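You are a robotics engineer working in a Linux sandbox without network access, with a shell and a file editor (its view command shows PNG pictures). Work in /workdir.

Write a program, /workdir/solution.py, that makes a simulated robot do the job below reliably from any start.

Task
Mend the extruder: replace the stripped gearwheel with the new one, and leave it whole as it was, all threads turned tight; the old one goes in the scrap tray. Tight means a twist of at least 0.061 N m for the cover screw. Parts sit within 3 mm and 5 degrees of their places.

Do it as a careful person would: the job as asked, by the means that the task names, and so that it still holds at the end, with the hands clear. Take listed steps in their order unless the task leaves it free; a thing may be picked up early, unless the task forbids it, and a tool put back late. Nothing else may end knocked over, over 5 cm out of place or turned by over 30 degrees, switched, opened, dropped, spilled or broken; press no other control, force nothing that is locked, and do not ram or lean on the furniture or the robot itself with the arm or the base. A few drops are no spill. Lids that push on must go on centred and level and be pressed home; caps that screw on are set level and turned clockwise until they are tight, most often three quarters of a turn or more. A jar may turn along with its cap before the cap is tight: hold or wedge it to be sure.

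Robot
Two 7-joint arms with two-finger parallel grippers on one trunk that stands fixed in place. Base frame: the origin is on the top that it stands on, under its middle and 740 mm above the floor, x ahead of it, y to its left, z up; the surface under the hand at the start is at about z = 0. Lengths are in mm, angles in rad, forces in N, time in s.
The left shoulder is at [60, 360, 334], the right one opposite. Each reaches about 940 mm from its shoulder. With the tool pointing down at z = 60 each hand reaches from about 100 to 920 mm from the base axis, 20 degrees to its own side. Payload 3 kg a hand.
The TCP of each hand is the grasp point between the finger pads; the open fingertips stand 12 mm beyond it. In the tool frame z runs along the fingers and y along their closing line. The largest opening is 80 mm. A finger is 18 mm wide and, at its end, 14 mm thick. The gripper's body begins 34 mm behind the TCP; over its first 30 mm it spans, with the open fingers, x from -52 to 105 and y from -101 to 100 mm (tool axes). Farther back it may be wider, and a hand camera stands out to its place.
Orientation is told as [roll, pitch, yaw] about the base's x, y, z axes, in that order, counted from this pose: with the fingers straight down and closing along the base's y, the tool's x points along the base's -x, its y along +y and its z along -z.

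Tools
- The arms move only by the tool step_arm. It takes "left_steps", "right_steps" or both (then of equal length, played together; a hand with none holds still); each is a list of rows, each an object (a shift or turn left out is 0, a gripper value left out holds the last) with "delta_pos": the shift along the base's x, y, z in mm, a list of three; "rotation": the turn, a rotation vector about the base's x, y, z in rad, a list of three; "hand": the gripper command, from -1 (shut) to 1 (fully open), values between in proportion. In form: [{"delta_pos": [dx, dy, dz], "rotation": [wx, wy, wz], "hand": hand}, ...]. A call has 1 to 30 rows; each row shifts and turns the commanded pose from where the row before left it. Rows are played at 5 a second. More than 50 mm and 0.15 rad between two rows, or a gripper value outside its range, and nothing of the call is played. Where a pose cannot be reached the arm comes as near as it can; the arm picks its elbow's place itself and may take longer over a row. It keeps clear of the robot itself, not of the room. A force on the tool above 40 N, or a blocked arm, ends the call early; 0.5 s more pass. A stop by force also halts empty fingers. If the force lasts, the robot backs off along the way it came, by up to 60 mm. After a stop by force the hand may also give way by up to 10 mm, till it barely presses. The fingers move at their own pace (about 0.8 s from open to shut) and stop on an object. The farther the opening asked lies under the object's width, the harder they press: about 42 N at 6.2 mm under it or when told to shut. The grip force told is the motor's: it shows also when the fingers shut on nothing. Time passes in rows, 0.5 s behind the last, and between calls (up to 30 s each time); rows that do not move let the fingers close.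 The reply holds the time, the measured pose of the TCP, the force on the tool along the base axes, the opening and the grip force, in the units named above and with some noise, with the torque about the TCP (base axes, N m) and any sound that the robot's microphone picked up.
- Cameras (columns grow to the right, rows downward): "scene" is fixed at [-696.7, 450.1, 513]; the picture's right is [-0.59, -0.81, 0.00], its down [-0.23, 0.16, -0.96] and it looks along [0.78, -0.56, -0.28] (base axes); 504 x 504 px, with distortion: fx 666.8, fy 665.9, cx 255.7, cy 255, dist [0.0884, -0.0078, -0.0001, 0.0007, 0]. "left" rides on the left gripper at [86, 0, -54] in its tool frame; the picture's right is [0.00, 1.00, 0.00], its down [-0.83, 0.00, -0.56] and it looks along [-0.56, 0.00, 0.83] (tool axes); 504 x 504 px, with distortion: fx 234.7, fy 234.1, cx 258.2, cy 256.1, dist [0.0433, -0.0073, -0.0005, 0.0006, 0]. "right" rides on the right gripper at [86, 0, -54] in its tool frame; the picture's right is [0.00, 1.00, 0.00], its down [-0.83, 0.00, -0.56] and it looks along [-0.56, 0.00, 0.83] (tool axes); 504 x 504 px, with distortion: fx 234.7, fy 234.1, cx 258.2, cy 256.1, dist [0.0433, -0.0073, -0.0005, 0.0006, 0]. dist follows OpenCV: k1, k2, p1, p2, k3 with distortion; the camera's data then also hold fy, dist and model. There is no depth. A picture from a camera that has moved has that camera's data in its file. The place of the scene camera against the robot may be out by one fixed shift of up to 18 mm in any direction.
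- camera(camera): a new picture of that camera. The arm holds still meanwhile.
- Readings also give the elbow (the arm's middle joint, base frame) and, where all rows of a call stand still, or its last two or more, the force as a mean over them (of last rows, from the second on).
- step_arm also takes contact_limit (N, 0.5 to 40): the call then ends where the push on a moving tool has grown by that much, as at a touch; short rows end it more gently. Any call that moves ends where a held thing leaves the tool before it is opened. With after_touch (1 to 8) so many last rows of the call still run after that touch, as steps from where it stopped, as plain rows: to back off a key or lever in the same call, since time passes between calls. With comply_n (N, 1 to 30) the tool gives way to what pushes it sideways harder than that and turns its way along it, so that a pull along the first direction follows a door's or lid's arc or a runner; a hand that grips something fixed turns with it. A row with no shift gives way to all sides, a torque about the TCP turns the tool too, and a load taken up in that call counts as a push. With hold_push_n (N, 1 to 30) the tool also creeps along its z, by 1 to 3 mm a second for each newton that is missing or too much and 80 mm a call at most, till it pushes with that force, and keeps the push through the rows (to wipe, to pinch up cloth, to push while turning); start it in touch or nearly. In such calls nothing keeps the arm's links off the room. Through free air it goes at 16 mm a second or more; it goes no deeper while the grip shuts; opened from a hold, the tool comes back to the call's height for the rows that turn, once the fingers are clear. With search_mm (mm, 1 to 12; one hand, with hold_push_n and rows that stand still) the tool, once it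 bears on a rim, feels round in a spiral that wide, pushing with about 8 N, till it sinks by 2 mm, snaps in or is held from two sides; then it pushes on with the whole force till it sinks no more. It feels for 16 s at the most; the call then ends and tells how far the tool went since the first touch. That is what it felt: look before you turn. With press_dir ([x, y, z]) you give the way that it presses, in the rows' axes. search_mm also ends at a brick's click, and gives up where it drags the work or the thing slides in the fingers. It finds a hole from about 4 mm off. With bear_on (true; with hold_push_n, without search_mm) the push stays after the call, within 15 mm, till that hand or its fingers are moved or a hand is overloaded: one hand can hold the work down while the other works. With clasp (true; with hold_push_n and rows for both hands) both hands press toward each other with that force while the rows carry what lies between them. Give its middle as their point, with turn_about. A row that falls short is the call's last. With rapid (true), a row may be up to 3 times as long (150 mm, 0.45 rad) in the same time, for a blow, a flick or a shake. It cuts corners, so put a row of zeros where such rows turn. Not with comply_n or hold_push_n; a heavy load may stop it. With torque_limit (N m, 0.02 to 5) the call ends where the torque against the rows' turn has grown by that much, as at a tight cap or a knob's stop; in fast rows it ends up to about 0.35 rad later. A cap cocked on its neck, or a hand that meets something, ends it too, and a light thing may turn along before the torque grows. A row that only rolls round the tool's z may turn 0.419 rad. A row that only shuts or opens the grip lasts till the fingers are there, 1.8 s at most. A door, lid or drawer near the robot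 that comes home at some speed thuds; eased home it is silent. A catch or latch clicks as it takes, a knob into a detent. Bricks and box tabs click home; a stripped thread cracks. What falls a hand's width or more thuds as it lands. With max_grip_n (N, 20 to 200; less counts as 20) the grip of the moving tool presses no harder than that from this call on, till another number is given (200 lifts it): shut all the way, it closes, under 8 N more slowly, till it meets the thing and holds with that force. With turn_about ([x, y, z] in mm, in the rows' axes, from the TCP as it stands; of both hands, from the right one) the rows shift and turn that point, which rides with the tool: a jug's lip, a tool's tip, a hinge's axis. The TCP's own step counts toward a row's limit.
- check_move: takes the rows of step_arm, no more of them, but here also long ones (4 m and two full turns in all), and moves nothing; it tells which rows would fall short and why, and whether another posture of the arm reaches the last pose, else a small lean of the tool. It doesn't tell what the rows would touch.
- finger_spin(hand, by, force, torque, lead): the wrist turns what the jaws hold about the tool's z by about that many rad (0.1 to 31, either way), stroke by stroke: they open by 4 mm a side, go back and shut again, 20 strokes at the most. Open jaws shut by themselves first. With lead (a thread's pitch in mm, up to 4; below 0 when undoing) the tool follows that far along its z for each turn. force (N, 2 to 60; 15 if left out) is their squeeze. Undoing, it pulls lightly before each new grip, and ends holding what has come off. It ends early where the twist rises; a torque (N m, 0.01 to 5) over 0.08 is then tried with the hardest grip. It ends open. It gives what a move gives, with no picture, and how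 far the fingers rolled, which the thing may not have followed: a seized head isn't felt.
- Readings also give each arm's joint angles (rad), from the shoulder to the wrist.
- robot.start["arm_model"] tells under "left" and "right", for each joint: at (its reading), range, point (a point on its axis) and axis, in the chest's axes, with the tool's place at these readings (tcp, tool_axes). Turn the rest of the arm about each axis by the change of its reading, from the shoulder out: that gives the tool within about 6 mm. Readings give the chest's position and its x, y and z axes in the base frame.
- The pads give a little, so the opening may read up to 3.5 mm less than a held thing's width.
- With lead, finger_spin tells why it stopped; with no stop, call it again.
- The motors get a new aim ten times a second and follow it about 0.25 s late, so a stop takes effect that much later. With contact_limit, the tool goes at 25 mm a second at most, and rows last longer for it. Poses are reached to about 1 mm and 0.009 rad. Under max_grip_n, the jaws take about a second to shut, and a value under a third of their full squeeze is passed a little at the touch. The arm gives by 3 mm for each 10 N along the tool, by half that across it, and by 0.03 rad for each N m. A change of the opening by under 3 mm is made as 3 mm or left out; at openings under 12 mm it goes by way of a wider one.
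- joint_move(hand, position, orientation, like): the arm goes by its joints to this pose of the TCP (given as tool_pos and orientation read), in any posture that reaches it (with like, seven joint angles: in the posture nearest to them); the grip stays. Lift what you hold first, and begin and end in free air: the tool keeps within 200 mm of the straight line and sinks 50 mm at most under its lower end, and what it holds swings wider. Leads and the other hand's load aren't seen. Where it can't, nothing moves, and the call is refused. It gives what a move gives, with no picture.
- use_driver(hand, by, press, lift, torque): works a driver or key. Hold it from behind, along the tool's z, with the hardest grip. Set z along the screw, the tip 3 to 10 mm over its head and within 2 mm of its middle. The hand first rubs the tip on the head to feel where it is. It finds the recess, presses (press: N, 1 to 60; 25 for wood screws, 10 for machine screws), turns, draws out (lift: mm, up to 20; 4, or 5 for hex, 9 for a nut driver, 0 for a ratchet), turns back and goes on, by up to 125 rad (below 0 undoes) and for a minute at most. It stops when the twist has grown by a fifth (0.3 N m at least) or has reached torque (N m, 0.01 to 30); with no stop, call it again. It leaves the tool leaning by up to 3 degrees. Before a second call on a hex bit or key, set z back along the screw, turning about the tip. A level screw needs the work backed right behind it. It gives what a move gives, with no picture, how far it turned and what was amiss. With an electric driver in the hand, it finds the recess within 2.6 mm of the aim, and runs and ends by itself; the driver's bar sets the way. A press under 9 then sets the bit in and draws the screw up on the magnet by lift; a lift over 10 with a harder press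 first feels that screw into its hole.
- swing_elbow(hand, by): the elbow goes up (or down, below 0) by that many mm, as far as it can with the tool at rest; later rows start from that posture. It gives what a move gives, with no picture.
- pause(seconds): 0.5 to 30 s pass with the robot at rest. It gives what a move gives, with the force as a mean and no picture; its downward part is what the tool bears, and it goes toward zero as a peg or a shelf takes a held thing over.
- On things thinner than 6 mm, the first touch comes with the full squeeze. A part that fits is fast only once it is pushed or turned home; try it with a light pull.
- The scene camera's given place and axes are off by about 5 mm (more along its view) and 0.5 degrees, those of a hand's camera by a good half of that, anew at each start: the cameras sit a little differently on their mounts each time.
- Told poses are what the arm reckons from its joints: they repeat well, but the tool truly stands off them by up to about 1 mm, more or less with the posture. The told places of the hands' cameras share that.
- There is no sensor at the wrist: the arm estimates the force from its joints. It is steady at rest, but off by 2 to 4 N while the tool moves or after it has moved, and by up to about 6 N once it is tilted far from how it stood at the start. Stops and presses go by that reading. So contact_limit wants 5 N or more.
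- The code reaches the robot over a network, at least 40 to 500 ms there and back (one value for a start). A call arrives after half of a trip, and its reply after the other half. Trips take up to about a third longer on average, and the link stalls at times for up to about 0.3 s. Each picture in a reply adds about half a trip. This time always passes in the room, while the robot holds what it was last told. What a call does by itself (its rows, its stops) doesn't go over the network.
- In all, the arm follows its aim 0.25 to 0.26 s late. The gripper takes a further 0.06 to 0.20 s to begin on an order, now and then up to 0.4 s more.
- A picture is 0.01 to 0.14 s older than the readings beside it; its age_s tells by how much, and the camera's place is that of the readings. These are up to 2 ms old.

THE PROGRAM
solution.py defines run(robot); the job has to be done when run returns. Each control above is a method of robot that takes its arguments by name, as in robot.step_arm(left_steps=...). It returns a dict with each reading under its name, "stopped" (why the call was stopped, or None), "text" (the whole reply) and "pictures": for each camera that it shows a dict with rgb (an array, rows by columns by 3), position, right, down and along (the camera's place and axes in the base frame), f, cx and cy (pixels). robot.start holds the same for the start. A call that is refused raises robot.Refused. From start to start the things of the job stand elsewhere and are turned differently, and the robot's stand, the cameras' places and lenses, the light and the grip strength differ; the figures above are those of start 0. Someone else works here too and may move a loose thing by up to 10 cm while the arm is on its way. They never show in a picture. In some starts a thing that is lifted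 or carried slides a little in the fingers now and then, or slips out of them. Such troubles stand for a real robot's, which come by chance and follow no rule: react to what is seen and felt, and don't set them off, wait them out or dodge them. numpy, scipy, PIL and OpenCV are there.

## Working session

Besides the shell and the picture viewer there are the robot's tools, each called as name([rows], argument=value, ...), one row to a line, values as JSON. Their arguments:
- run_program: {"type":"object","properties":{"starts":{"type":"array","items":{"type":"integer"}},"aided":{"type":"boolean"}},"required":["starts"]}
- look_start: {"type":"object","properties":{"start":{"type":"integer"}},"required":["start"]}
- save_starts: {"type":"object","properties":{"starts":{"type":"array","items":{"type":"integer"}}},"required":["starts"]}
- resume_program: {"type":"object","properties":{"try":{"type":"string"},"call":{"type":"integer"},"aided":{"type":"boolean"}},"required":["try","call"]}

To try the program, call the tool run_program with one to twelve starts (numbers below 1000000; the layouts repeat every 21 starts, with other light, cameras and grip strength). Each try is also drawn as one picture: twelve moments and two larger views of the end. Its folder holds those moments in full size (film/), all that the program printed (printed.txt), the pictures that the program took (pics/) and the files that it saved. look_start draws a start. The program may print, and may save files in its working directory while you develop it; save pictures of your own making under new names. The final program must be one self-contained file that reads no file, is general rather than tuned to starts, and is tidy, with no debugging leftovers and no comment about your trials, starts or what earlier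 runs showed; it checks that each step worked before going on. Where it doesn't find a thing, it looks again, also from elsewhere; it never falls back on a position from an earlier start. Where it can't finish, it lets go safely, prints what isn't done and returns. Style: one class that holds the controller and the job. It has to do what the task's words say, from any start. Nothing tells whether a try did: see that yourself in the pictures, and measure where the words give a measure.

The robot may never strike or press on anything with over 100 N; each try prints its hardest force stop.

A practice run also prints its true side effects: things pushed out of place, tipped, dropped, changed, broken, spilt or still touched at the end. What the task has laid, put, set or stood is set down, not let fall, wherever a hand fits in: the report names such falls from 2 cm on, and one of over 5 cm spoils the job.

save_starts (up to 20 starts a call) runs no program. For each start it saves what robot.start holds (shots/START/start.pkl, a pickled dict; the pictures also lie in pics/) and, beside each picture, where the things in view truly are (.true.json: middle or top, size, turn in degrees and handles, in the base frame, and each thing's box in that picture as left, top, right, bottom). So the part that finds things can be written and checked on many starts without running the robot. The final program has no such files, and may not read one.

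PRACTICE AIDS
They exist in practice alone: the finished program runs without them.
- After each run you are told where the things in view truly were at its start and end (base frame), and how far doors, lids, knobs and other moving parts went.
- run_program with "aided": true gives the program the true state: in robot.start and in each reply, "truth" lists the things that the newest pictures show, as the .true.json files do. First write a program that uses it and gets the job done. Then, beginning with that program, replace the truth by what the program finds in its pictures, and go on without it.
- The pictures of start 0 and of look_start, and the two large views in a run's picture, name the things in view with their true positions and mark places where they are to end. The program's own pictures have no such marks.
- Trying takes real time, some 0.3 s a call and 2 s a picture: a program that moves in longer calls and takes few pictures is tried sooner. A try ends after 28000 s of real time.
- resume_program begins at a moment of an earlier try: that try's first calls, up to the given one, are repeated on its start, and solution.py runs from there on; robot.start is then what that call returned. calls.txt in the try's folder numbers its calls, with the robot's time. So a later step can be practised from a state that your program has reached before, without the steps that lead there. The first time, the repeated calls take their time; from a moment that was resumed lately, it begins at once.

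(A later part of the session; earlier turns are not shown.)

```bash
cd /workdir; cat src/job.py dev.py off.py build.sh
```

```text
    # ------------------------------------------------------------------ looking about

    def look_at(self, point, yaw=None, tilt=0.3, distance=135):
        """A picture of the point from a clear side, as near as may be to this yaw and tilt of the hand."""
        options = grid(np.arange(-4.8, 0.5, 0.2), np.arange(-0.2, 0.7, 0.2), distance * np.array([1, 1.25, 1.6, 2.1]))
        frames = turned(options[:, 0], options[:, 1]) @ FINGERS_DOWN
        cameras = point - options[:, 2:] * (frames @ CAMERA_AXIS)
        sight = point + np.arange(35, 135, 10)[:, None, None] * unit(cameras - point)
        hidden = np.any([(box_distance((sight - centre) @ axes, half) < rounding + 12).any(0)
                         for centre, axes, half, rounding in self.obstacles.values()], 0)
        costs = (4 * np.abs(options[:, 0] - (self.aim[3] if yaw is None else yaw)) + 15 * np.abs(options[:, 1] - tilt)
                 + 12 * options[:, 2] / distance + 25 * hidden)
        self.approach(np.c_[cameras - frames @ CAMERA_PLACE, options[:, :2]], costs)
        return self.picture()

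    def survey(self, poses=OVERVIEWS):
        """Picture the bench from above, and note what has to be kept clear of."""
        self.overviews = [self.picture() for pose in poses if self.travel(np.array(pose, float))]
        self.note_surroundings()

    def note_surroundings(self):
        for name, colour in (("red driver", RED), ("blue driver", BLUE)):
            spot = self.find_driver(self.overviews, colour)
            if spot is not None:
                self.obstacles[name] = (np.r_[spot, 112], np.eye(3), np.array([0, 0, 30]), 12.5)
                self.obstacles[name + " socket"] = (np.r_[spot, 40], np.eye(3), np.array([0, 0, 40]), 9)
        foot = self.find_leaflet(self.overviews)
        if foot is not None:
            axes = turned(foot[1], 0.47)
            self.obstacles["leaflet"] = (np.r_[foot[0], 0] + axes @ [30, 0, 150], axes, np.array([30, 218, 150]), 0)
        self.note_tray(self.search(self.overviews, TRAY, RED, TRAY_TOP, (100, 85)) or self.tray)

    def note_tray(self, place):
        self.tray = place
        if place is not None:
            self.obstacles["tray"] = (place[0] - 13 * UP, place[1], np.array([42, 35, 5]), 8)

    def note_extruder(self, place):
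        self.extruder = origin, axes = place
        self.obstacles["base plate"] = (origin - 76 * UP, axes, np.array([65, 50, 3]), 0)
        self.obstacles["body"] = (origin - 51 * UP, axes, np.array([35, 22, 26]), 0)
        for index, screw in enumerate(SCREWS):
            self.obstacles[f"post {index}"] = (origin + axes @ screw - 22 * UP, axes, np.array([0, 0, 7]), 5.5)

    def note_cover(self, place):
        self.cover = origin, axes = place
        self.obstacles["cover"] = (origin - 7.5 * axes[:, 2], axes, np.array([33, 18, 5.5]), 2)
        self.obstacles["screws"] = (origin + 5 * axes[:, 2], axes, np.array([27, 0, 0.5]), 4.3)

    def find_extruder(self):
        """Find the closed extruder, and learn from all sides of it how the camera sits on the hand."""
        self.obstacles["unseen"] = (np.array([350, -300, 0]), np.eye(3), np.array([500, 700, 280]), 0)
        self.survey()
        place = self.search(self.overviews, COVER, GREEN, COVER_TOP, (70, 40))
        if None in (place, self.tray) or not {"red driver", "leaflet"} <= set(self.obstacles):
            self.survey(MORE_OVERVIEWS + OVERVIEWS)
            place = self.search(self.overviews, COVER, GREEN, COVER_TOP, (70, 40))
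        require(place is not None, "the extruder was not found")
        del self.obstacles["unseen"]
        self.note_extruder(place)
        self.note_cover(place)
        pictures = [self.look_at(place[0], yaw, tilt) for yaw, tilt in
                    ((-3.2, 0.4), (-4.6, 0.0), (-3.0, 0.0), (-1.6, 0.0), (0.0, 0.0), (-0.4, 0.5))]
        fits = [self.fit(pictures, COVER, (place[0], place[1] @ turned(yaw)), reach=14) for yaw in (0, np.pi)]
        place, _, seen = self.fit(pictures + self.overviews, COVER, max(fits, key=lambda fit: fit[2].sum())[0],
                                  reach=12, calibrate=True)
        require(np.median(seen) > 0.6, "the extruder's cover was not recognised")
        self.note_extruder(place)
        self.note_cover(place)
        self.note_surroundings()

    # ------------------------------------------------------------------ picking up and setting down

    def lost_load(self):
        return self.held is not None and self.width < self.held_width - 5

    def hold(self, place, box, widths):
        """Shut the fingers on the thing at this place, which fills the box. Tells whether they have it."""
        self.held_width = self.grip(0)
        if not widths[0] < self.held_width < widths[1]:
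            return False
        self.note_held(place, box)
        return True

    def note_held(self, place, box):
        tcp, frame = self.measured()[:3], self.measured_frame()
        self.held = ((place[0] - tcp) @ frame, frame.T @ place[1])
        self.load = box_surface(box, 8) @ self.held[1].T + self.held[0]

    def held_place(self):
        frame = self.measured_frame()
        return self.measured()[:3] + frame @ self.held[0], frame @ self.held[1]

    def release(self, opening, rise):
        self.grip(opening)
        self.held, self.load = None, np.zeros((0, 3))
        self.move(raised(self.aim, rise), step=7)

    def poses_to_set(self, origins, headings):
        """Hand poses that would put the held thing upright at these origins and headings."""
        _, tilt, yaw = Rotation.from_matrix(self.held[1].T @ FINGERS_DOWN).as_euler("xyz")
        poses = hand_poses(origins, headings + yaw, tilt)
        poses[:, :3] -= tool_frame(poses) @ self.held[0]
        return poses

    def lower(self, pose, beyond=0.0, slow_from=0.0):
        """Go down to the pose and beyond it, till something is touched. Returns the height left above the pose."""
        if self.move(raised(pose, slow_from), step=5, contact_limit=8) is None and slow_from:
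            self.move(raised(pose, -beyond), step=1.2, contact_limit=6)
        return self.measured()[2] - pose[2]

    def free_spots(self, size, near):
        """Places on the bare bench for a thing of that size: origins, headings, and what speaks against each."""
        bare = self.bare_bench(self.overviews)
        spots = grid(np.arange(60, 400, 12), np.arange(-450, 60, 12), heading(self.extruder[1]) + np.arange(4) * np.pi / 2)
        corners = grid(np.linspace(-0.5, 0.5, 7) * size[0], np.linspace(-0.5, 0.5, 5) * size[1], [0.0])
        points = corners @ turned(spots[:, 2]).transpose(0, 2, 1) + (spots * [1, 1, 0])[:, None]
        free = on_map(bare, points).min(1)
        taken = np.min([box_distance((points - centre) @ axes, half).min(1) - rounding
                        for centre, axes, half, rounding in self.obstacles.values()], 0)
        costs = length(spots[:, :2] - near[:2]) / 25 - 0.6 * free.clip(0, 15) + 20 * (free < 1)
        if "gear" in self.obstacles:
            costs += (130 - length(spots[:, :2] - self.obstacles["gear"][0][:2])).clip(0) / 5
        best = np.argsort(np.where(taken > 12, costs, np.inf))[:400]
        return spots[best] * [1, 1, 0], spots[best, 2], costs[best]

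    # ------------------------------------------------------------------ the screws

    def see_screws(self, lifts):
        """Look at the cover on the extruder. Returns how far each screw stands above its seat, or None."""
        for attempt in range(3):
            picture = self.picture() if attempt == 0 else self.look_at(self.extruder[0], tilt=0.3 - 0.15 * attempt)
            place, found, seen = self.fit([picture], COVER, self.extruder, FLAT + [0, 0, 0, 0, 0, 0, 3, 3], 9, lifts)
            if seen[0] > 0.6:
                self.note_extruder(place)
                self.note_cover(place)
                return found
        return None

    def stroke_ends(self, spot):
        """The two hand poses at the ends of the longest clear turn of the fingers round this spot."""
        poses = np.array([[*spot, yaw, 0.0] for yaw in np.arange(-5.4, 0.8, 0.05)])
        self.turn_right_shoulder(poses)
        clear = np.minimum(self.clearance(poses, ON_COVER), self.clearance(raised(poses, 22), ON_COVER)) > 4
        ends = np.flatnonzero(np.diff(np.r_[False, clear, False])).reshape(-1, 2)
        return poses[ends[np.diff(ends).argmax()] - [0, 1]] if len(ends) else poses[[0, 0]]

    def turn_screw(self, index, angle, lifts):
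        """Turn a screw with the fingers, stroke by stroke; an angle above zero undoes it. Returns the new lifts."""
        def grip_point():
            return self.extruder[0] + self.extruder[1] @ SCREWS[index] + SCREW_GRIP * UP

        self.grip(SCREW_OPENING)
        for _ in range(10):
            first, last = self.stroke_ends(grip_point())[::1 if angle > 0 else -1]
            require(abs(last[3] - first[3]) > 0.3, "there is no room to turn a cover screw")
            if self.travel(raised(first, 22), [first, last]):
                break
        else:
            require(False, "a cover screw is out of reach")
        seen = self.see_screws(lifts)
        require(seen is not None, "the cover is not where it was")
        first[:3] = last[:3] = grip_point()
        lift = seen[index].clip(0, SCREW_TRAVEL)
        if length((self.aim - raised(first, 22)) * POSE_SCALE) > 8:
            self.travel(raised(first, 22))
        self.move(raised(first, 14), step=5)
        require(self.lower(raised(first, lift)) < 2, "the fingers did not get down round a cover screw")
        strokes = int(np.ceil(angle / (last[3] - first[3])))
        last[3] = first[3] + angle / strokes
        for stroke in range(strokes):
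            if stroke:
                self.move(raised(first, lift), step=52)
            if not 4.5 < self.grip(0) < 10:
                break
            lift = np.clip(lift + PITCH * angle / strokes / (2 * np.pi), 0, SCREW_TRAVEL)
            self.move(raised(last, lift), step=52)
            self.grip(SCREW_OPENING)
        self.release(SCREW_OPENING, 22 - lift)
        seen[index] = lift
        return self.see_screws(seen)

    def undo_screws(self, lifts):
        for index in (0, 1):
            for _ in range(4):
                lifts = self.turn_screw(index, 2 * np.pi * ((SCREW_TRAVEL - lifts[index]).clip(0) / PITCH + 0.8), lifts)
                require(lifts is not None, "the cover is not where it was")
                if lifts[index] > SCREW_TRAVEL - 0.7:
                    break
            else:
                require(False, "a cover screw did not come undone")

    def tighten_screws(self):
        """Run each screw down and turn on till the fingers slip on its head, which takes more twist than is asked."""
        lifts = np.full(2, SCREW_TRAVEL)
        for index in (0, 1):
            for _ in range(4):
                lifts = self.turn_screw(index, -2 * np.pi * (lifts[index].clip(0) / PITCH + 1.3), lifts)
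                require(lifts is not None, "the cover is not where it was")
                if lifts[index] < 0.6:
                    break
            else:
                require(False, "a cover screw did not go down")

    # ------------------------------------------------------------------ the cover

    def grip_cover(self, also_at=None):
        """Take the cover by its edges, in a way that would suit a second place too. Tells whether the hand has it."""
        def grasps(place):
            return hand_poses(place[0] + options[:, :1] * place[1][:, 0] + (finger_depth(options[:, 2:]) - 12.5) * UP,
                              heading(place[1]) + options[:, 1], options[:, 2])

        tilts = np.arange(-0.4, 0.5, 0.1)
        for size, options in ((40, grid([0, -8, 8], [0, np.pi], tilts)), (70, grid([0], [-np.pi / 2, np.pi / 2], tilts))):
            opening = min(size + 16, 80)
            self.grip(opening)
            room = np.inf if also_at is None else self.clearance(grasps(also_at), ON_COVER, SHOULDER_ANGLES)
            pose = self.approach(grasps(self.cover), np.abs(options) @ [0.3, 0, 15], 26, ON_COVER, room)
            if pose is None:
                continue
            chosen = length(grasps(self.cover) - pose).argmin()
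            place, _, seen = self.fit([self.picture()], COVER, self.cover, FLAT + [0, 0, 0, 0, 0, 0, 5, 5], 9, (2.0, 2.0))
            if seen[0] < 0.5:
                return False
            self.note_cover(place)
            pose = grasps(place)[chosen]
            self.move(raised(pose, 22), step=5)
            if self.lower(pose) < 2 and self.hold(place, COVER_BOX, (size - 4, size + 2)):
                del self.obstacles["cover"], self.obstacles["screws"]
                return True
            self.release(opening, 26)
        return False

    def see_held_cover(self):
        """Measure how the cover sits in the fingers."""
        place, _, seen = self.fit([self.picture()], COVER, self.held_place(), [4, 4, 4, 0.1, 0.1, 0.03, 3, 3], 14)
        if seen[0] > 0.5:
            self.note_held(place, COVER_BOX)

    def take_off_cover(self):
        self.undo_screws(np.zeros(2))
        self.survey()
        self.gear_spots = self.likely_gear_spots()
        require(self.grip_cover(), "the cover could not be gripped")
        opening = min(self.held_width + 16, 80)
        require(self.move(raised(self.aim, 12), step=1.5, contact_limit=7) is None, "the cover is held")
        self.move(raised(self.aim, 18), step=6)
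        self.obstacles["shaft"] = (self.extruder[0] + self.extruder[1] @ BUSH + 12 * UP, np.eye(3), np.array([0, 0, 9]), 4)
        self.see_held_cover()
        origins, headings, costs = self.free_spots((70, 60), self.extruder[0])
        pose = self.approach(self.poses_to_set(origins + COVER_LEGS * UP, headings), costs, 22, ())
        require(pose is not None, "no place for the cover")
        self.see_held_cover()
        self.lower(pose, 4, 8)
        self.note_cover(self.held_place())
        self.release(opening, 26)

    def put_on_cover(self):
        picture = self.look_at(self.cover[0])
        place, _, seen = self.fit([picture], COVER, (np.r_[self.cover[0][:2], COVER_LEGS], turned(heading(self.cover[1]))), reach=12)
        self.note_cover(place)
        require(self.grip_cover(self.extruder), "the cover could not be gripped")
        opening = min(self.held_width + 16, 80)
        self.move(raised(self.aim, 22), step=6)
        pose = self.approach(self.poses_to_set(self.extruder[0][None], np.array([heading(self.extruder[1])])), 0, 30, ON_COVER)
        require(pose is not None, "no way for the cover")
        self.see_held_cover()
        pose = self.poses_to_set(self.extruder[0][None], np.array([heading(self.extruder[1])]))[0]
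        self.move(raised(pose, 25), step=5)
        self.lower(pose, 3, 9)
        self.note_cover(self.extruder)
        self.release(opening, 26)

    # ------------------------------------------------------------------ the gearwheels

    def see_open_extruder(self, edges=OPEN_EXTRUDER):
        place, _, seen = self.fit([self.look_at(self.extruder[0] - 15 * UP, tilt=0.5, distance=125)], edges, self.extruder)
        require(seen[0] > 0.5, "the open extruder is not where it was")
        self.note_extruder(place)

    def seat(self):
        """Where the lower end of a gearwheel's shaft belongs."""
        return self.extruder[0] + self.extruder[1] @ BUSH - 7 * UP

    def gear_grasps(self, origin, options):
        """Hand poses for the rim of an upright gearwheel, from rows of yaw, tilt and offset across the fingers."""
        yaw, tilt, offset = options.T
        forward = turned(yaw)[:, :, 0]
        height = 8.5 - 2.5 * np.abs(tilt).clip(0, 0.6) + finger_depth(tilt)
        return hand_poses(origin + height[:, None] * UP + (5 * np.sin(tilt) + offset)[:, None] * forward, yaw, tilt)

    def scrap_old_gear(self):
        self.see_open_extruder()
        self.grip(GEAR_OPENING)
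        options = grid(np.arange(-5.4, 0.8, 0.1), np.arange(-0.4, 0.7, 0.1), [0])
        pose = self.approach(self.gear_grasps(self.seat(), options), 15 * np.abs(options[:, 1]), 26, ["body", "shaft"])
        require(pose is not None, "no grasp")
        self.picture()
        self.lower(pose)
        require(self.hold((self.seat(), turned(pose[3])), GEAR_BOX, (20, 28)), "no grip")
        del self.obstacles["shaft"]
        self.move(raised(self.aim, 12), step=3, contact_limit=10)
        self.move(raised(self.aim, 22), step=6)
        self.picture()
        headings = heading(self.tray[1]) + np.arange(0, 2 * np.pi, 0.2)
        pose = self.approach(self.poses_to_set(self.tray[0] - 22 * UP + 0 * headings[:, None], headings), 0, 45, ["tray"])
        place, _, seen = self.fit([self.picture()], TRAY, self.tray)
        self.lower(pose, 4, 8)
        self.release(GEAR_OPENING, 45)
        self.picture()

    def likely_gear_spots(self):
        spots = peaks(self.roundness(self.overviews), 0.25, 6)
        self.obstacles["gear"] = (np.r_[spots[0], 15], np.eye(3), np.array([0, 0, 8]), 13)
        return spots

    def fit_new_gear(self):
        self.see_open_extruder(np.vstack([OPEN_EXTRUDER, EMPTY_BUSH]))
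        point = np.r_[self.gear_spots[0], 15]
        pictures = [self.look_at(point, tilt=0.6, distance=125), self.look_at(point, tilt=-0.1, distance=135)]
        origin, axes = self.find_gear(pictures, point)
        self.obstacles["gear"] = (origin + 11 * UP, axes, np.array([0, 0, 0]), 13)
        self.obstacles["shaft"] = (origin + 20 * UP, axes, np.array([0, 0, 8]), 4)
        self.grip(GEAR_OPENING)
        options = grid(np.arange(-5.4, 0.8, 0.1), np.arange(-0.5, 0.8, 0.1), [0, -4, 4])
        at_seat = self.clearance(self.gear_grasps(self.seat(), options[1::3] * [1, 1, 0]), ["body"], SHOULDER_ANGLES)
        room = np.tile(np.repeat(at_seat.reshape(-1, 13).max(0), 3), len(options) // 39)
        pose = self.approach(self.gear_grasps(origin, options), np.abs(options) @ [0, 10, 0.6], 18, ["gear", "shaft"], room)
        require(pose is not None, "no grasp")
        self.picture()
        self.lower(pose)
        self.picture()
        require(self.hold((origin, turned(pose[3])), GEAR_BOX, (21, 28)), "no grip")
        del self.obstacles["gear"], self.obstacles["shaft"]
        self.move(raised(self.aim, 18), step=6)
        self.picture()
        headings = np.arange(0, 2 * np.pi, 0.1)
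        pose = self.approach(self.poses_to_set(self.seat() + 0 * headings[:, None], headings), 0, 36, ["body"])
        require(pose is not None, "no way for the gear")
        self.picture()
        require(self.lower(pose, 2, 11) < 4, "missed")
        self.picture()
        self.release(GEAR_OPENING, 30)
        self.obstacles["shaft"] = (self.seat() + 19 * UP, np.eye(3), np.array([0, 0, 9]), 4)
        self.picture()

    def run(self):
        lift = (450 - self.state["right_tool_pos"][2]) / 6
        self.call("step_arm", right_steps=[{"delta_pos": [0, 0, lift]}] * 6)
        self.move(np.r_[self.aim[:2], 380, self.aim[3:]])
        self.park_right_arm(SHOULDER_ANGLES[0])
        self.find_extruder()
        self.take_off_cover()
        self.scrap_old_gear()
        self.fit_new_gear()
        self.put_on_cover()
        self.tighten_screws()
        self.look_at(self.extruder[0])


import builtins, pickle, traceback, time, inspect
_LOG=open('log.txt','w')
np.set_printoptions(suppress=True,precision=2,linewidth=200)
def log(*a): builtins.print(*a,file=_LOG,flush=True)
SHORT={'gearwheel':'new','extruder body':'body','extruder cover':'cov','cover screw':'scr','stripped gearwheel':'old','scrap tray':'tray','red hex driver':'drv'}
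def fmt(v):
    if isinstance(v,tuple) and len(v)==2 and getattr(v[1],'shape',0)==(3,3):
        e=np.degrees(Rotation.from_matrix(v[1]).as_euler('xyz')); return f'<{np.round(v[0],1).tolist()} {np.round(e,1).tolist()}>'.replace(', ',',')
    if isinstance(v,(tuple,list)): return '('+' '.join(fmt(u) for u in v[:8])+')'
    if isinstance(v,dict): return f"pic{v.get('n','')}"
    if isinstance(v,np.ndarray): return str(np.round(v,2).tolist()).replace(', ',',') if v.size<13 else f'a{v.shape}'
    if isinstance(v,float): return f'{v:.2f}'
    return str(v)[:60]
class Spy:
    def __init__(s,robot): s._r=robot; s.start=robot.start; s.Refused=robot.Refused; s.n=0; s.truth=[]; s.t=0
    def __getattr__(s,name):
        def f(**k):
            s.n+=1
            rep=getattr(s._r,name)(**k)
            s.truth=rep.get('truth') or s.truth; s.t=rep.get('t',s.t)
            odd={a:b for a,b in rep.items() if b and not a.startswith(('left_','right_','chest','left joints','right joints')) and a not in('t','text','pictures','truth','arm_model','taken','stops so far') and not (name=='check_move' and 'short' not in a)}
            if odd: log(f'    ! call {s.n} t={s.t} {name}',str(odd)[:330])
            if name=='joint_move': log(f'    joint_move t={s.t}',rep['right_joint angles'][:3])
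            return rep
        return f
class Dev(ExtruderRepair):
    depth=0; pics=0; seen={}
    def picture(self):
        p=super().picture(); self.pics+=1; p['n']=self.pics
        tag=[f.function for f in inspect.stack()[1:9] if f.function not in('w','<listcomp>','look_at','picture','<genexpr>')][0]
        T=self.robot.truth; out=[]
        for t in T:
            if t['name'] in SHORT:
                k=SHORT[t['name']]; d=f"{[int(v) for v in t['centre']]}y{t['yaw']:.0f}t{t['tilt']}".replace(' ','')
                if k=='scr': k+=str(int(t['centre'][1])//27)
                if self.seen.get(k)!=d: out.append(k[:3]+d)
                self.seen[k]=d
        log('  '*self.depth+f'pic{self.pics} call {self.robot.n} t={self.robot.t} {fmt(self.measured())} w={self.width}',*out)
        d={k:v for k,v in self.state.items() if k not in('pictures','text')}; d.update(truth=T,mount=self.mount,held=self.held,load=self.load,extruder=self.extruder,balance=self.balance,yaw=self.measured()[3])
        pickle.dump(({k:v for k,v in p.items() if k not in('image','clear','past load')},d),open(f'p{self.pics:03d}_{tag}.pkl','wb'))
        p['truth']=T
        return p
    def grip(self,opening):
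        if opening and 4<self.width<10: log('  '*self.depth+f"stroke z={self.measured()[2]:.1f} w={self.width} tz={self.state['left_torque'][2]} F={self.state['left_contact_force']}")
        return super().grip(opening)
def trace(name,args=True,enter=False):
    f=getattr(Dev,name)
    def w(self,*a,**k):
        if enter: log('  '*self.depth+f'> {name} call {self.robot.n} t={self.robot.t}',fmt(a) if args and a else '')
        self.depth+=1; t0=time.process_time()
        try: r=f(self,*a,**k)
        finally: self.depth-=1
        dt=time.process_time()-t0
        if not enter or r is not None: log('  '*self.depth+name,fmt(a) if args and not enter else '','=',fmt(r),f'cpu {dt:.0f}' if dt>3 else '')
        return r
    setattr(Dev,name,w)
for n in 'approach search find_driver find_leaflet fit hold likely_gear_spots find_gear fit_gear route'.split():
    if hasattr(Dev,n) and n!='route': trace(n,False)
for n in 'lower stroke_ends'.split(): trace(n)
for n in 'find_extruder take_off_cover scrap_old_gear fit_new_gear put_on_cover tighten_screws turn_screw grip_cover survey shift_extruder grip_gear insert_gear'.split():
    if hasattr(Dev,n): trace(n,n=='turn_screw',True)
def true_gear(self,pictures,point):
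    t=[t for t in pictures[-1]['truth'] if t['name']=='gearwheel'][0]
    return np.r_[t['centre'][:2],t['foot_top_z'][0]],np.eye(3)
if not hasattr(Dev,'find_gear'): Dev.find_gear=true_gear
def run(robot):
    x=Dev(Spy(robot))
    try: x.run()
    except Exception: log(traceback.format_exc())
    log('mount',x.mount*[1,1,1,57.3,57.3,57.3]); log('END',x.robot.n,x.robot.t)
# offline harness: builds the class from src/ and loads saved pictures
import pickle,glob,time,os,sys
PARTS=[n for n in 'head util shapes init motion plan vision survey gear job tail'.split() if os.path.exists(f'src/{n}.py')]
exec(''.join(open(f'src/{n}.py').read() for n in PARTS))
np.set_printoptions(suppress=True,precision=2,linewidth=170)
class FakeRobot:
    def __init__(s,st): s.start=st
def new():
    st=pickle.load(open('shots/0/start.pkl','rb')); return ExtruderRepair(FakeRobot(st))
def load(x,f):
    p,d=pickle.load(open(f,'rb')); p=dict(p)
    p['axes']=np.array([p['right'],p['down'],p['along']])
    p['hand']=(np.array(d['left_tool_pos']),Rotation.from_euler('xyz',d['left_orientation']).as_matrix()@FINGERS_DOWN)
    p['width']=d['left_gripper_width']; p['truth']=d.get('truth',[]); p['file']=f
    x.develop(p); return p
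def true(p,name):
    T=[t for t in p['truth'] if t['name']==name]; return T[0] if T else None
def overlay(x,p,pts,s=3,half=90,gain=1.4,mask=True,centre=None):
    uv=x.project(p,pts); c=np.round(uv.mean(0) if centre is None else x.project(p,centre)).astype(int); o=np.clip(c-half,0,504-2*half)
    im=p['rgb'][o[1]:o[1]+2*half,o[0]:o[0]+2*half,::-1]
    im=cv2.convertScaleAbs(cv2.resize(im,None,fx=s,fy=s,interpolation=cv2.INTER_CUBIC),alpha=gain)
    if mask:
        m=cv2.resize(p['clear'][o[1]:o[1]+2*half,o[0]:o[0]+2*half],None,fx=s,fy=s)<0.5; im[m,0]=np.minimum(im[m,0].astype(int)+50,255)
    for u,v in (uv-o+0.5)*s-0.5: cv2.circle(im,(int(u*16),int(v*16)),10,(255,0,255),-1,cv2.LINE_AA,4)
    cv2.putText(im,p['file'][5:-4],(2,12),0,0.4,(0,255,255)); return im
def sheet(ims,cols,name='tmp/m.png'):
    ims=list(ims)
    while len(ims)%cols: ims.append(0*ims[0])
    cv2.imwrite(name,np.vstack([np.hstack(ims[i:i+cols]) for i in range(0,len(ims),cols)]))
def pts_of(edges,place,lifts=(0,0)):
    return (edges[:,:3]+np.r_[0,lifts][edges[:,9].astype(int)][:,None]*UP)@place[1].T+place[0]
#!/bin/bash
# build.sh [extra files]: assembles solution.py
cd /workdir; F=""
for n in head util shapes init motion plan vision survey gear job tail; do [ -f src/$n.py ] && F="$F src/$n.py"; done
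cat $F "$@" > solution.py; python3 -m py_compile solution.py && wc -l solution.py
```

run_program(starts=[6,21,1,28], aided=true)

```text
start 6: the program ran to its end; ended at 322 s after 182 calls; force stops 0; side effects: ex gear is still touched; picture: runs/027_start6/film.png
truly, at the start (base frame, mm): gearwheel middle [318.0, -357.0, 16.0], turned 18.0 degrees; extruder cover middle [253.0, -205.0, 70.0], turned -90.0 degrees; cover screw middle [253.0, -178.0, 75.0], turned -90.0 degrees; cover screw middle [253.0, -232.0, 75.0], turned -90.0 degrees; stripped gearwheel middle [253.0, -210.0, 62.0], turned -90.0 degrees; scrap top [248.0, -55.0, 4.0], turned -90.0 degrees; red hex driver middle [270.0, -441.0, 78.0], turned -88.0 degrees; blue hex driver middle [363.0, 90.0, 83.0], turned -90.0 degrees; extruder leaflet middle [478.0, -230.0, 133.0], turned -84.0 degrees; tool stand middle [235.0, -396.0, 23.0], turned -88.0 degrees; purple knob middle [225.0, -551.0, 10.0], turned -75.0 degrees; fan grille middle [258.0, 105.0, 16.0], turned -90.0 degrees; scrap tray middle [248.0, -55.0, 13.0], turned -90.0 degrees; front cowl middle [345.0, 205.0, 15.0], turned -90.0 degrees; extruder body middle [253.0, -205.0, 37.0], turned -90.0 degrees; print head leaflet middle [532.0, 335.0, 133.0], turned -90.0 degrees
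truly, at the end (base frame, mm): gearwheel middle [253.0, -210.0, 68.0], turned -95.0 degrees; extruder cover middle [108.0, -199.0, 8.0], turned -90.0 degrees; cover screw middle [108.0, -171.0, 13.0], turned 99.0 degrees; cover screw middle [108.0, -225.0, 13.0], turned 109.0 degrees; stripped gearwheel middle [249.0, -55.0, 20.0], turned 108.0 degrees; scrap top [248.0, -55.0, 4.0], turned -90.0 degrees; extruder body middle [254.0, -205.0, 37.0], turned -90.0 degrees; scrap tray middle [248.0, -55.0, 13.0], turned -90.0 degrees; tool stand middle [235.0, -396.0, 23.0], turned -88.0 degrees; extruder leaflet middle [478.0, -230.0, 133.0], turned -84.0 degrees; red hex driver middle [270.0, -441.0, 78.0], turned -88.0 degrees; fan grille middle [258.0, 105.0, 16.0], turned -90.0 degrees; blue hex driver middle [363.0, 90.0, 83.0], turned -90.0 degrees; purple knob middle [225.0, -551.0, 10.0], turned -75.0 degrees; cowl screw middle [253.0, 179.0, 17.0], turned -90.0 degrees; brown mailer left inner wall middle [95.0, -568.0, 2.0], turned to 0.0 degrees (shut 90.0, open 0.0)
truly, parts that move: brown mailer left inner wall turns from 90 (shut) to 0 (open) degrees: 0 at the start, 0 to 0 on the way, 0 at the end; brown mailer left back ear turns from 90 (shut) to 0 (open) degrees: 0 at the start, 0 to 0 on the way, 0 at the end; brown mailer left wall top turns from 90 (shut) to 0 (open) degrees: 0 at the start, 0 to 0 on the way, 0 at the end; brown mailer left lid wing turns from 90 (shut) to 0 (open) degrees: 0 at the start, 0 to 0 on the way, 0 at the end; brown mailer lid turns from 90 (shut) to 0 (open) degrees: -0 at the start, -0 to -0 on the way, -0 at the end; brown mailer tuck flap turns from 90 (shut) to 0 (open) degrees: -0 at the start, -0 to -0 on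 the way, -0 at the end

start 21: the program ran to its end; ended at 296 s after 205 calls; force stops 0; side effects: none; picture: runs/027_start21/film.png
truly, at the start (base frame, mm): gearwheel middle [137.0, -228.0, 16.0], turned -177.0 degrees; extruder cover middle [253.0, -305.0, 70.0], turned -90.0 degrees; cover screw middle [253.0, -332.0, 75.0], turned -90.0 degrees; stripped gearwheel middle [253.0, -310.0, 62.0], turned -90.0 degrees; scrap top [248.0, -155.0, 4.0], turned -90.0 degrees; blue hex driver middle [363.0, -10.0, 83.0], turned -90.0 degrees; extruder leaflet middle [467.0, -303.0, 133.0], turned -84.0 degrees; purple knob middle [225.0, -651.0, 10.0], turned -75.0 degrees; tool stand middle [163.0, -477.0, 23.0], turned -78.0 degrees; brown mailer left lid wing middle [276.0, -752.0, 2.0], turned to 0.0 degrees (shut 90.0, open 0.0); extruder body middle [253.0, -305.0, 37.0], turned -90.0 degrees; print head leaflet middle [532.0, 235.0, 133.0], turned -90.0 degrees; brown mailer left back ear middle [185.0, -738.0, 2.0], turned to 0.0 degrees (shut 90.0, open 0.0); mailer leaflet middle [554.0, -860.0, 133.0], turned -90.0 degrees; brown mailer left inner wall middle [95.0, -668.0, 2.0], turned to 0.0 degrees (shut 90.0, open 0.0); front cowl middle [345.0, 105.0, 15.0], turned -90.0 degrees
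truly, at the end (base frame, mm): gearwheel middle [137.0, -228.0, 16.0], turned -177.0 degrees; extruder cover middle [254.0, -305.0, 70.0], turned -90.0 degrees; cover screw middle [254.0, -278.0, 80.0], turned 95.0 degrees; cover screw middle [254.0, -332.0, 80.0], turned -87.0 degrees; stripped gearwheel middle [254.0, -310.0, 62.0], turned -90.0 degrees; scrap top [248.0, -155.0, 4.0], turned -90.0 degrees; extruder body middle [254.0, -305.0, 37.0], turned -90.0 degrees; scrap tray middle [248.0, -155.0, 13.0], turned -90.0 degrees; extruder leaflet middle [467.0, -303.0, 133.0], turned -84.0 degrees; red hex driver middle [205.0, -515.0, 78.0], turned -78.0 degrees; tool stand middle [163.0, -477.0, 23.0], turned -78.0 degrees; blue hex driver middle [363.0, -10.0, 83.0], turned -90.0 degrees; fan grille middle [258.0, 5.0, 16.0], turned -90.0 degrees; purple knob middle [225.0, -651.0, 10.0], turned -75.0 degrees; cowl screw middle [253.0, 79.0, 17.0], turned -90.0 degrees; brown mailer left inner wall middle [95.0, -668.0, 2.0], turned to 0.0 degrees (shut 90.0, open 0.0)
truly, parts that move: brown mailer left lid wing turns from 90 (shut) to 0 (open) degrees: 0 at the start, 0 to 0 on the way, 0 at the end; brown mailer left back ear turns from 90 (shut) to 0 (open) degrees: 0 at the start, 0 to 0 on the way, 0 at the end; brown mailer left inner wall turns from 90 (shut) to 0 (open) degrees: 0 at the start, 0 to 0 on the way, 0 at the end; brown mailer left wall top turns from 90 (shut) to 0 (open) degrees: 0 at the start, 0 to 0 on the way, 0 at the end

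start 1: the program ran to its end; ended at 293 s after 179 calls; force stops 0; side effects: none; picture: runs/027_start1/film.png
truly, at the start (base frame, mm): gearwheel middle [337.0, -282.0, 16.0], turned -37.0 degrees; extruder cover middle [253.0, -155.0, 70.0], turned -90.0 degrees; cover screw middle [253.0, -128.0, 75.0], turned -90.0 degrees; cover screw middle [253.0, -182.0, 75.0], turned -90.0 degrees; stripped gearwheel middle [253.0, -160.0, 62.0], turned -90.0 degrees; red hex driver middle [237.0, -366.0, 78.0], turned -105.0 degrees; extruder leaflet middle [476.0, -183.0, 133.0], turned -88.0 degrees; purple knob middle [225.0, -501.0, 10.0], turned -75.0 degrees; tool stand middle [217.0, -313.0, 23.0], turned -105.0 degrees; brown mailer left lid wing middle [276.0, -602.0, 2.0], turned to 0.0 degrees (shut 90.0, open 0.0); brown mailer left back ear middle [184.0, -588.0, 2.0], turned to 0.0 degrees (shut 90.0, open 0.0); extruder body middle [253.0, -155.0, 37.0], turned -90.0 degrees; brown mailer left outer wall middle [95.0, -582.0, 2.0], turned to 0.0 degrees (shut 90.0, open 0.0); mailer leaflet middle [554.0, -710.0, 133.0], turned -90.0 degrees; brown mailer tuck flap middle [360.0, -710.0, 2.0], turned to -0.0 degrees (shut 90.0, open 0.0); brown mailer lid middle [275.0, -710.0, 2.0], turned to -0.0 degrees (shut 90.0, open 0.0)
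truly, at the end (base frame, mm): gearwheel middle [331.0, -272.0, 18.0], turned -50.0 degrees; extruder cover middle [108.0, -186.0, 8.0], turned -90.0 degrees; cover screw middle [108.0, -160.0, 13.0], turned 122.0 degrees; cover screw middle [108.0, -214.0, 13.0], turned 112.0 degrees; red hex driver middle [237.0, -366.0, 78.0], turned -105.0 degrees; extruder body middle [253.0, -155.0, 37.0], turned -90.0 degrees; tool stand middle [217.0, -313.0, 23.0], turned -105.0 degrees; extruder leaflet middle [476.0, -183.0, 133.0], turned -88.0 degrees; purple knob middle [225.0, -501.0, 10.0], turned -75.0 degrees; brown mailer left inner wall middle [95.0, -518.0, 2.0], turned to 0.0 degrees (shut 90.0, open 0.0); brown mailer left lid wing middle [276.0, -602.0, 2.0], turned to 0.0 degrees (shut 90.0, open 0.0); brown mailer left back ear middle [184.0, -588.0, 2.0], turned to 0.0 degrees (shut 90.0, open 0.0)
truly, parts that move: brown mailer left lid wing turns from 90 (shut) to 0 (open) degrees: 0 at the start, 0 to 0 on the way, 0 at the end; brown mailer left back ear turns from 90 (shut) to 0 (open) degrees: 0 at the start, 0 to 0 on the way, 0 at the end; brown mailer left outer wall turns from 90 (shut) to 0 (open) degrees: 0 at the start, 0 to 0 on the way, 0 at the end; brown mailer tuck flap turns from 90 (shut) to 0 (open) degrees: -0 at the start, -0 to -0 on the way, -0 at the end; brown mailer lid turns from 90 (shut) to 0 (open) degrees: -0 at the start, -0 to -0 on the way, -0 at the end; brown mailer left inner wall turns from 90 (shut) to 0 (open) degrees: 0 at the start, 0 to 0 on the way, 0 at the end; brown mailer left wall top turns from 90 (shut) to 0 (open) degrees: 0 at the start, 0 to 0 on the way, 0 at the end; brown mailer left front ear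 turns from 90 (shut) to 0 (open) degrees: -0 at the start, -0 to -0 on the way, -0 at the end

start 28: the program ran to its end; ended at 242 s after 134 calls; force stops 0; side effects: ex cover is still touched; picture: runs/027_start28/film.png
truly, at the start (base frame, mm): gearwheel middle [141.0, -220.0, 16.0], turned -106.0 degrees; extruder cover middle [253.0, -155.0, 70.0], turned -90.0 degrees; cover screw middle [253.0, -182.0, 75.0], turned -90.0 degrees; scrap top [248.0, -5.0, 4.0], turned -90.0 degrees; red hex driver middle [319.0, -387.0, 78.0], turned -88.0 degrees; extruder leaflet middle [490.0, -153.0, 133.0], turned -91.0 degrees; blue hex driver middle [363.0, 140.0, 83.0], turned -90.0 degrees; mailer leaflet middle [554.0, -710.0, 133.0], turned -90.0 degrees; brown mailer left lid wing middle [276.0, -602.0, 2.0], turned to 0.0 degrees (shut 90.0, open 0.0); purple knob middle [225.0, -501.0, 10.0], turned -75.0 degrees; brown mailer tuck flap middle [360.0, -710.0, 2.0], turned to -0.0 degrees (shut 90.0, open 0.0); tool stand middle [285.0, -342.0, 23.0], turned -88.0 degrees; brown mailer lid middle [275.0, -710.0, 2.0], turned to -0.0 degrees (shut 90.0, open 0.0); brown mailer right lid wing middle [276.0, -818.0, 2.0], turned to 0.0 degrees (shut 90.0, open 0.0); scrap tray middle [248.0, -5.0, 13.0], turned -90.0 degrees
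truly, at the end (base frame, mm): gearwheel middle [141.0, -220.0, 16.0], turned -106.0 degrees; extruder cover middle [254.0, -155.0, 75.0], turned -89.0 degrees; cover screw middle [253.0, -128.0, 81.0], turned 107.0 degrees; cover screw middle [254.0, -182.0, 80.0], turned 171.0 degrees; stripped gearwheel middle [254.0, -160.0, 62.0], turned -89.0 degrees; scrap top [248.0, -5.0, 4.0], turned -90.0 degrees; extruder body middle [254.0, -155.0, 37.0], turned -89.0 degrees; scrap tray middle [248.0, -5.0, 13.0], turned -90.0 degrees; tool stand middle [285.0, -342.0, 23.0], turned -88.0 degrees; extruder leaflet middle [490.0, -153.0, 133.0], turned -91.0 degrees; red hex driver middle [319.0, -387.0, 78.0], turned -88.0 degrees; fan grille middle [258.0, 155.0, 16.0], turned -90.0 degrees; purple knob middle [225.0, -501.0, 10.0], turned -75.0 degrees; cowl screw middle [253.0, 229.0, 17.0], turned -90.0 degrees; brown mailer left inner wall middle [95.0, -518.0, 2.0], turned to 0.0 degrees (shut 90.0, open 0.0); front cowl middle [345.0, 255.0, 15.0], turned -90.0 degrees
truly, parts that move: brown mailer left lid wing turns from 90 (shut) to 0 (open) degrees: 0 at the start, 0 to 0 on the way, 0 at the end; brown mailer tuck flap turns from 90 (shut) to 0 (open) degrees: -0 at the start, -0 to -0 on the way, -0 at the end; brown mailer lid turns from 90 (shut) to 0 (open) degrees: -0 at the start, -0 to -0 on the way, -0 at the end; brown mailer right lid wing turns from 90 (shut) to 0 (open) degrees: 0 at the start, 0 to 0 on the way, 0 at the end; brown mailer left inner wall turns from 90 (shut) to 0 (open) degrees: 0 at the start, 0 to 0 on the way, 0 at the end; brown mailer left wall top turns from 90 (shut) to 0 (open) degrees: 0 at the start, 0 to 0 on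 the way, 0 at the end
```

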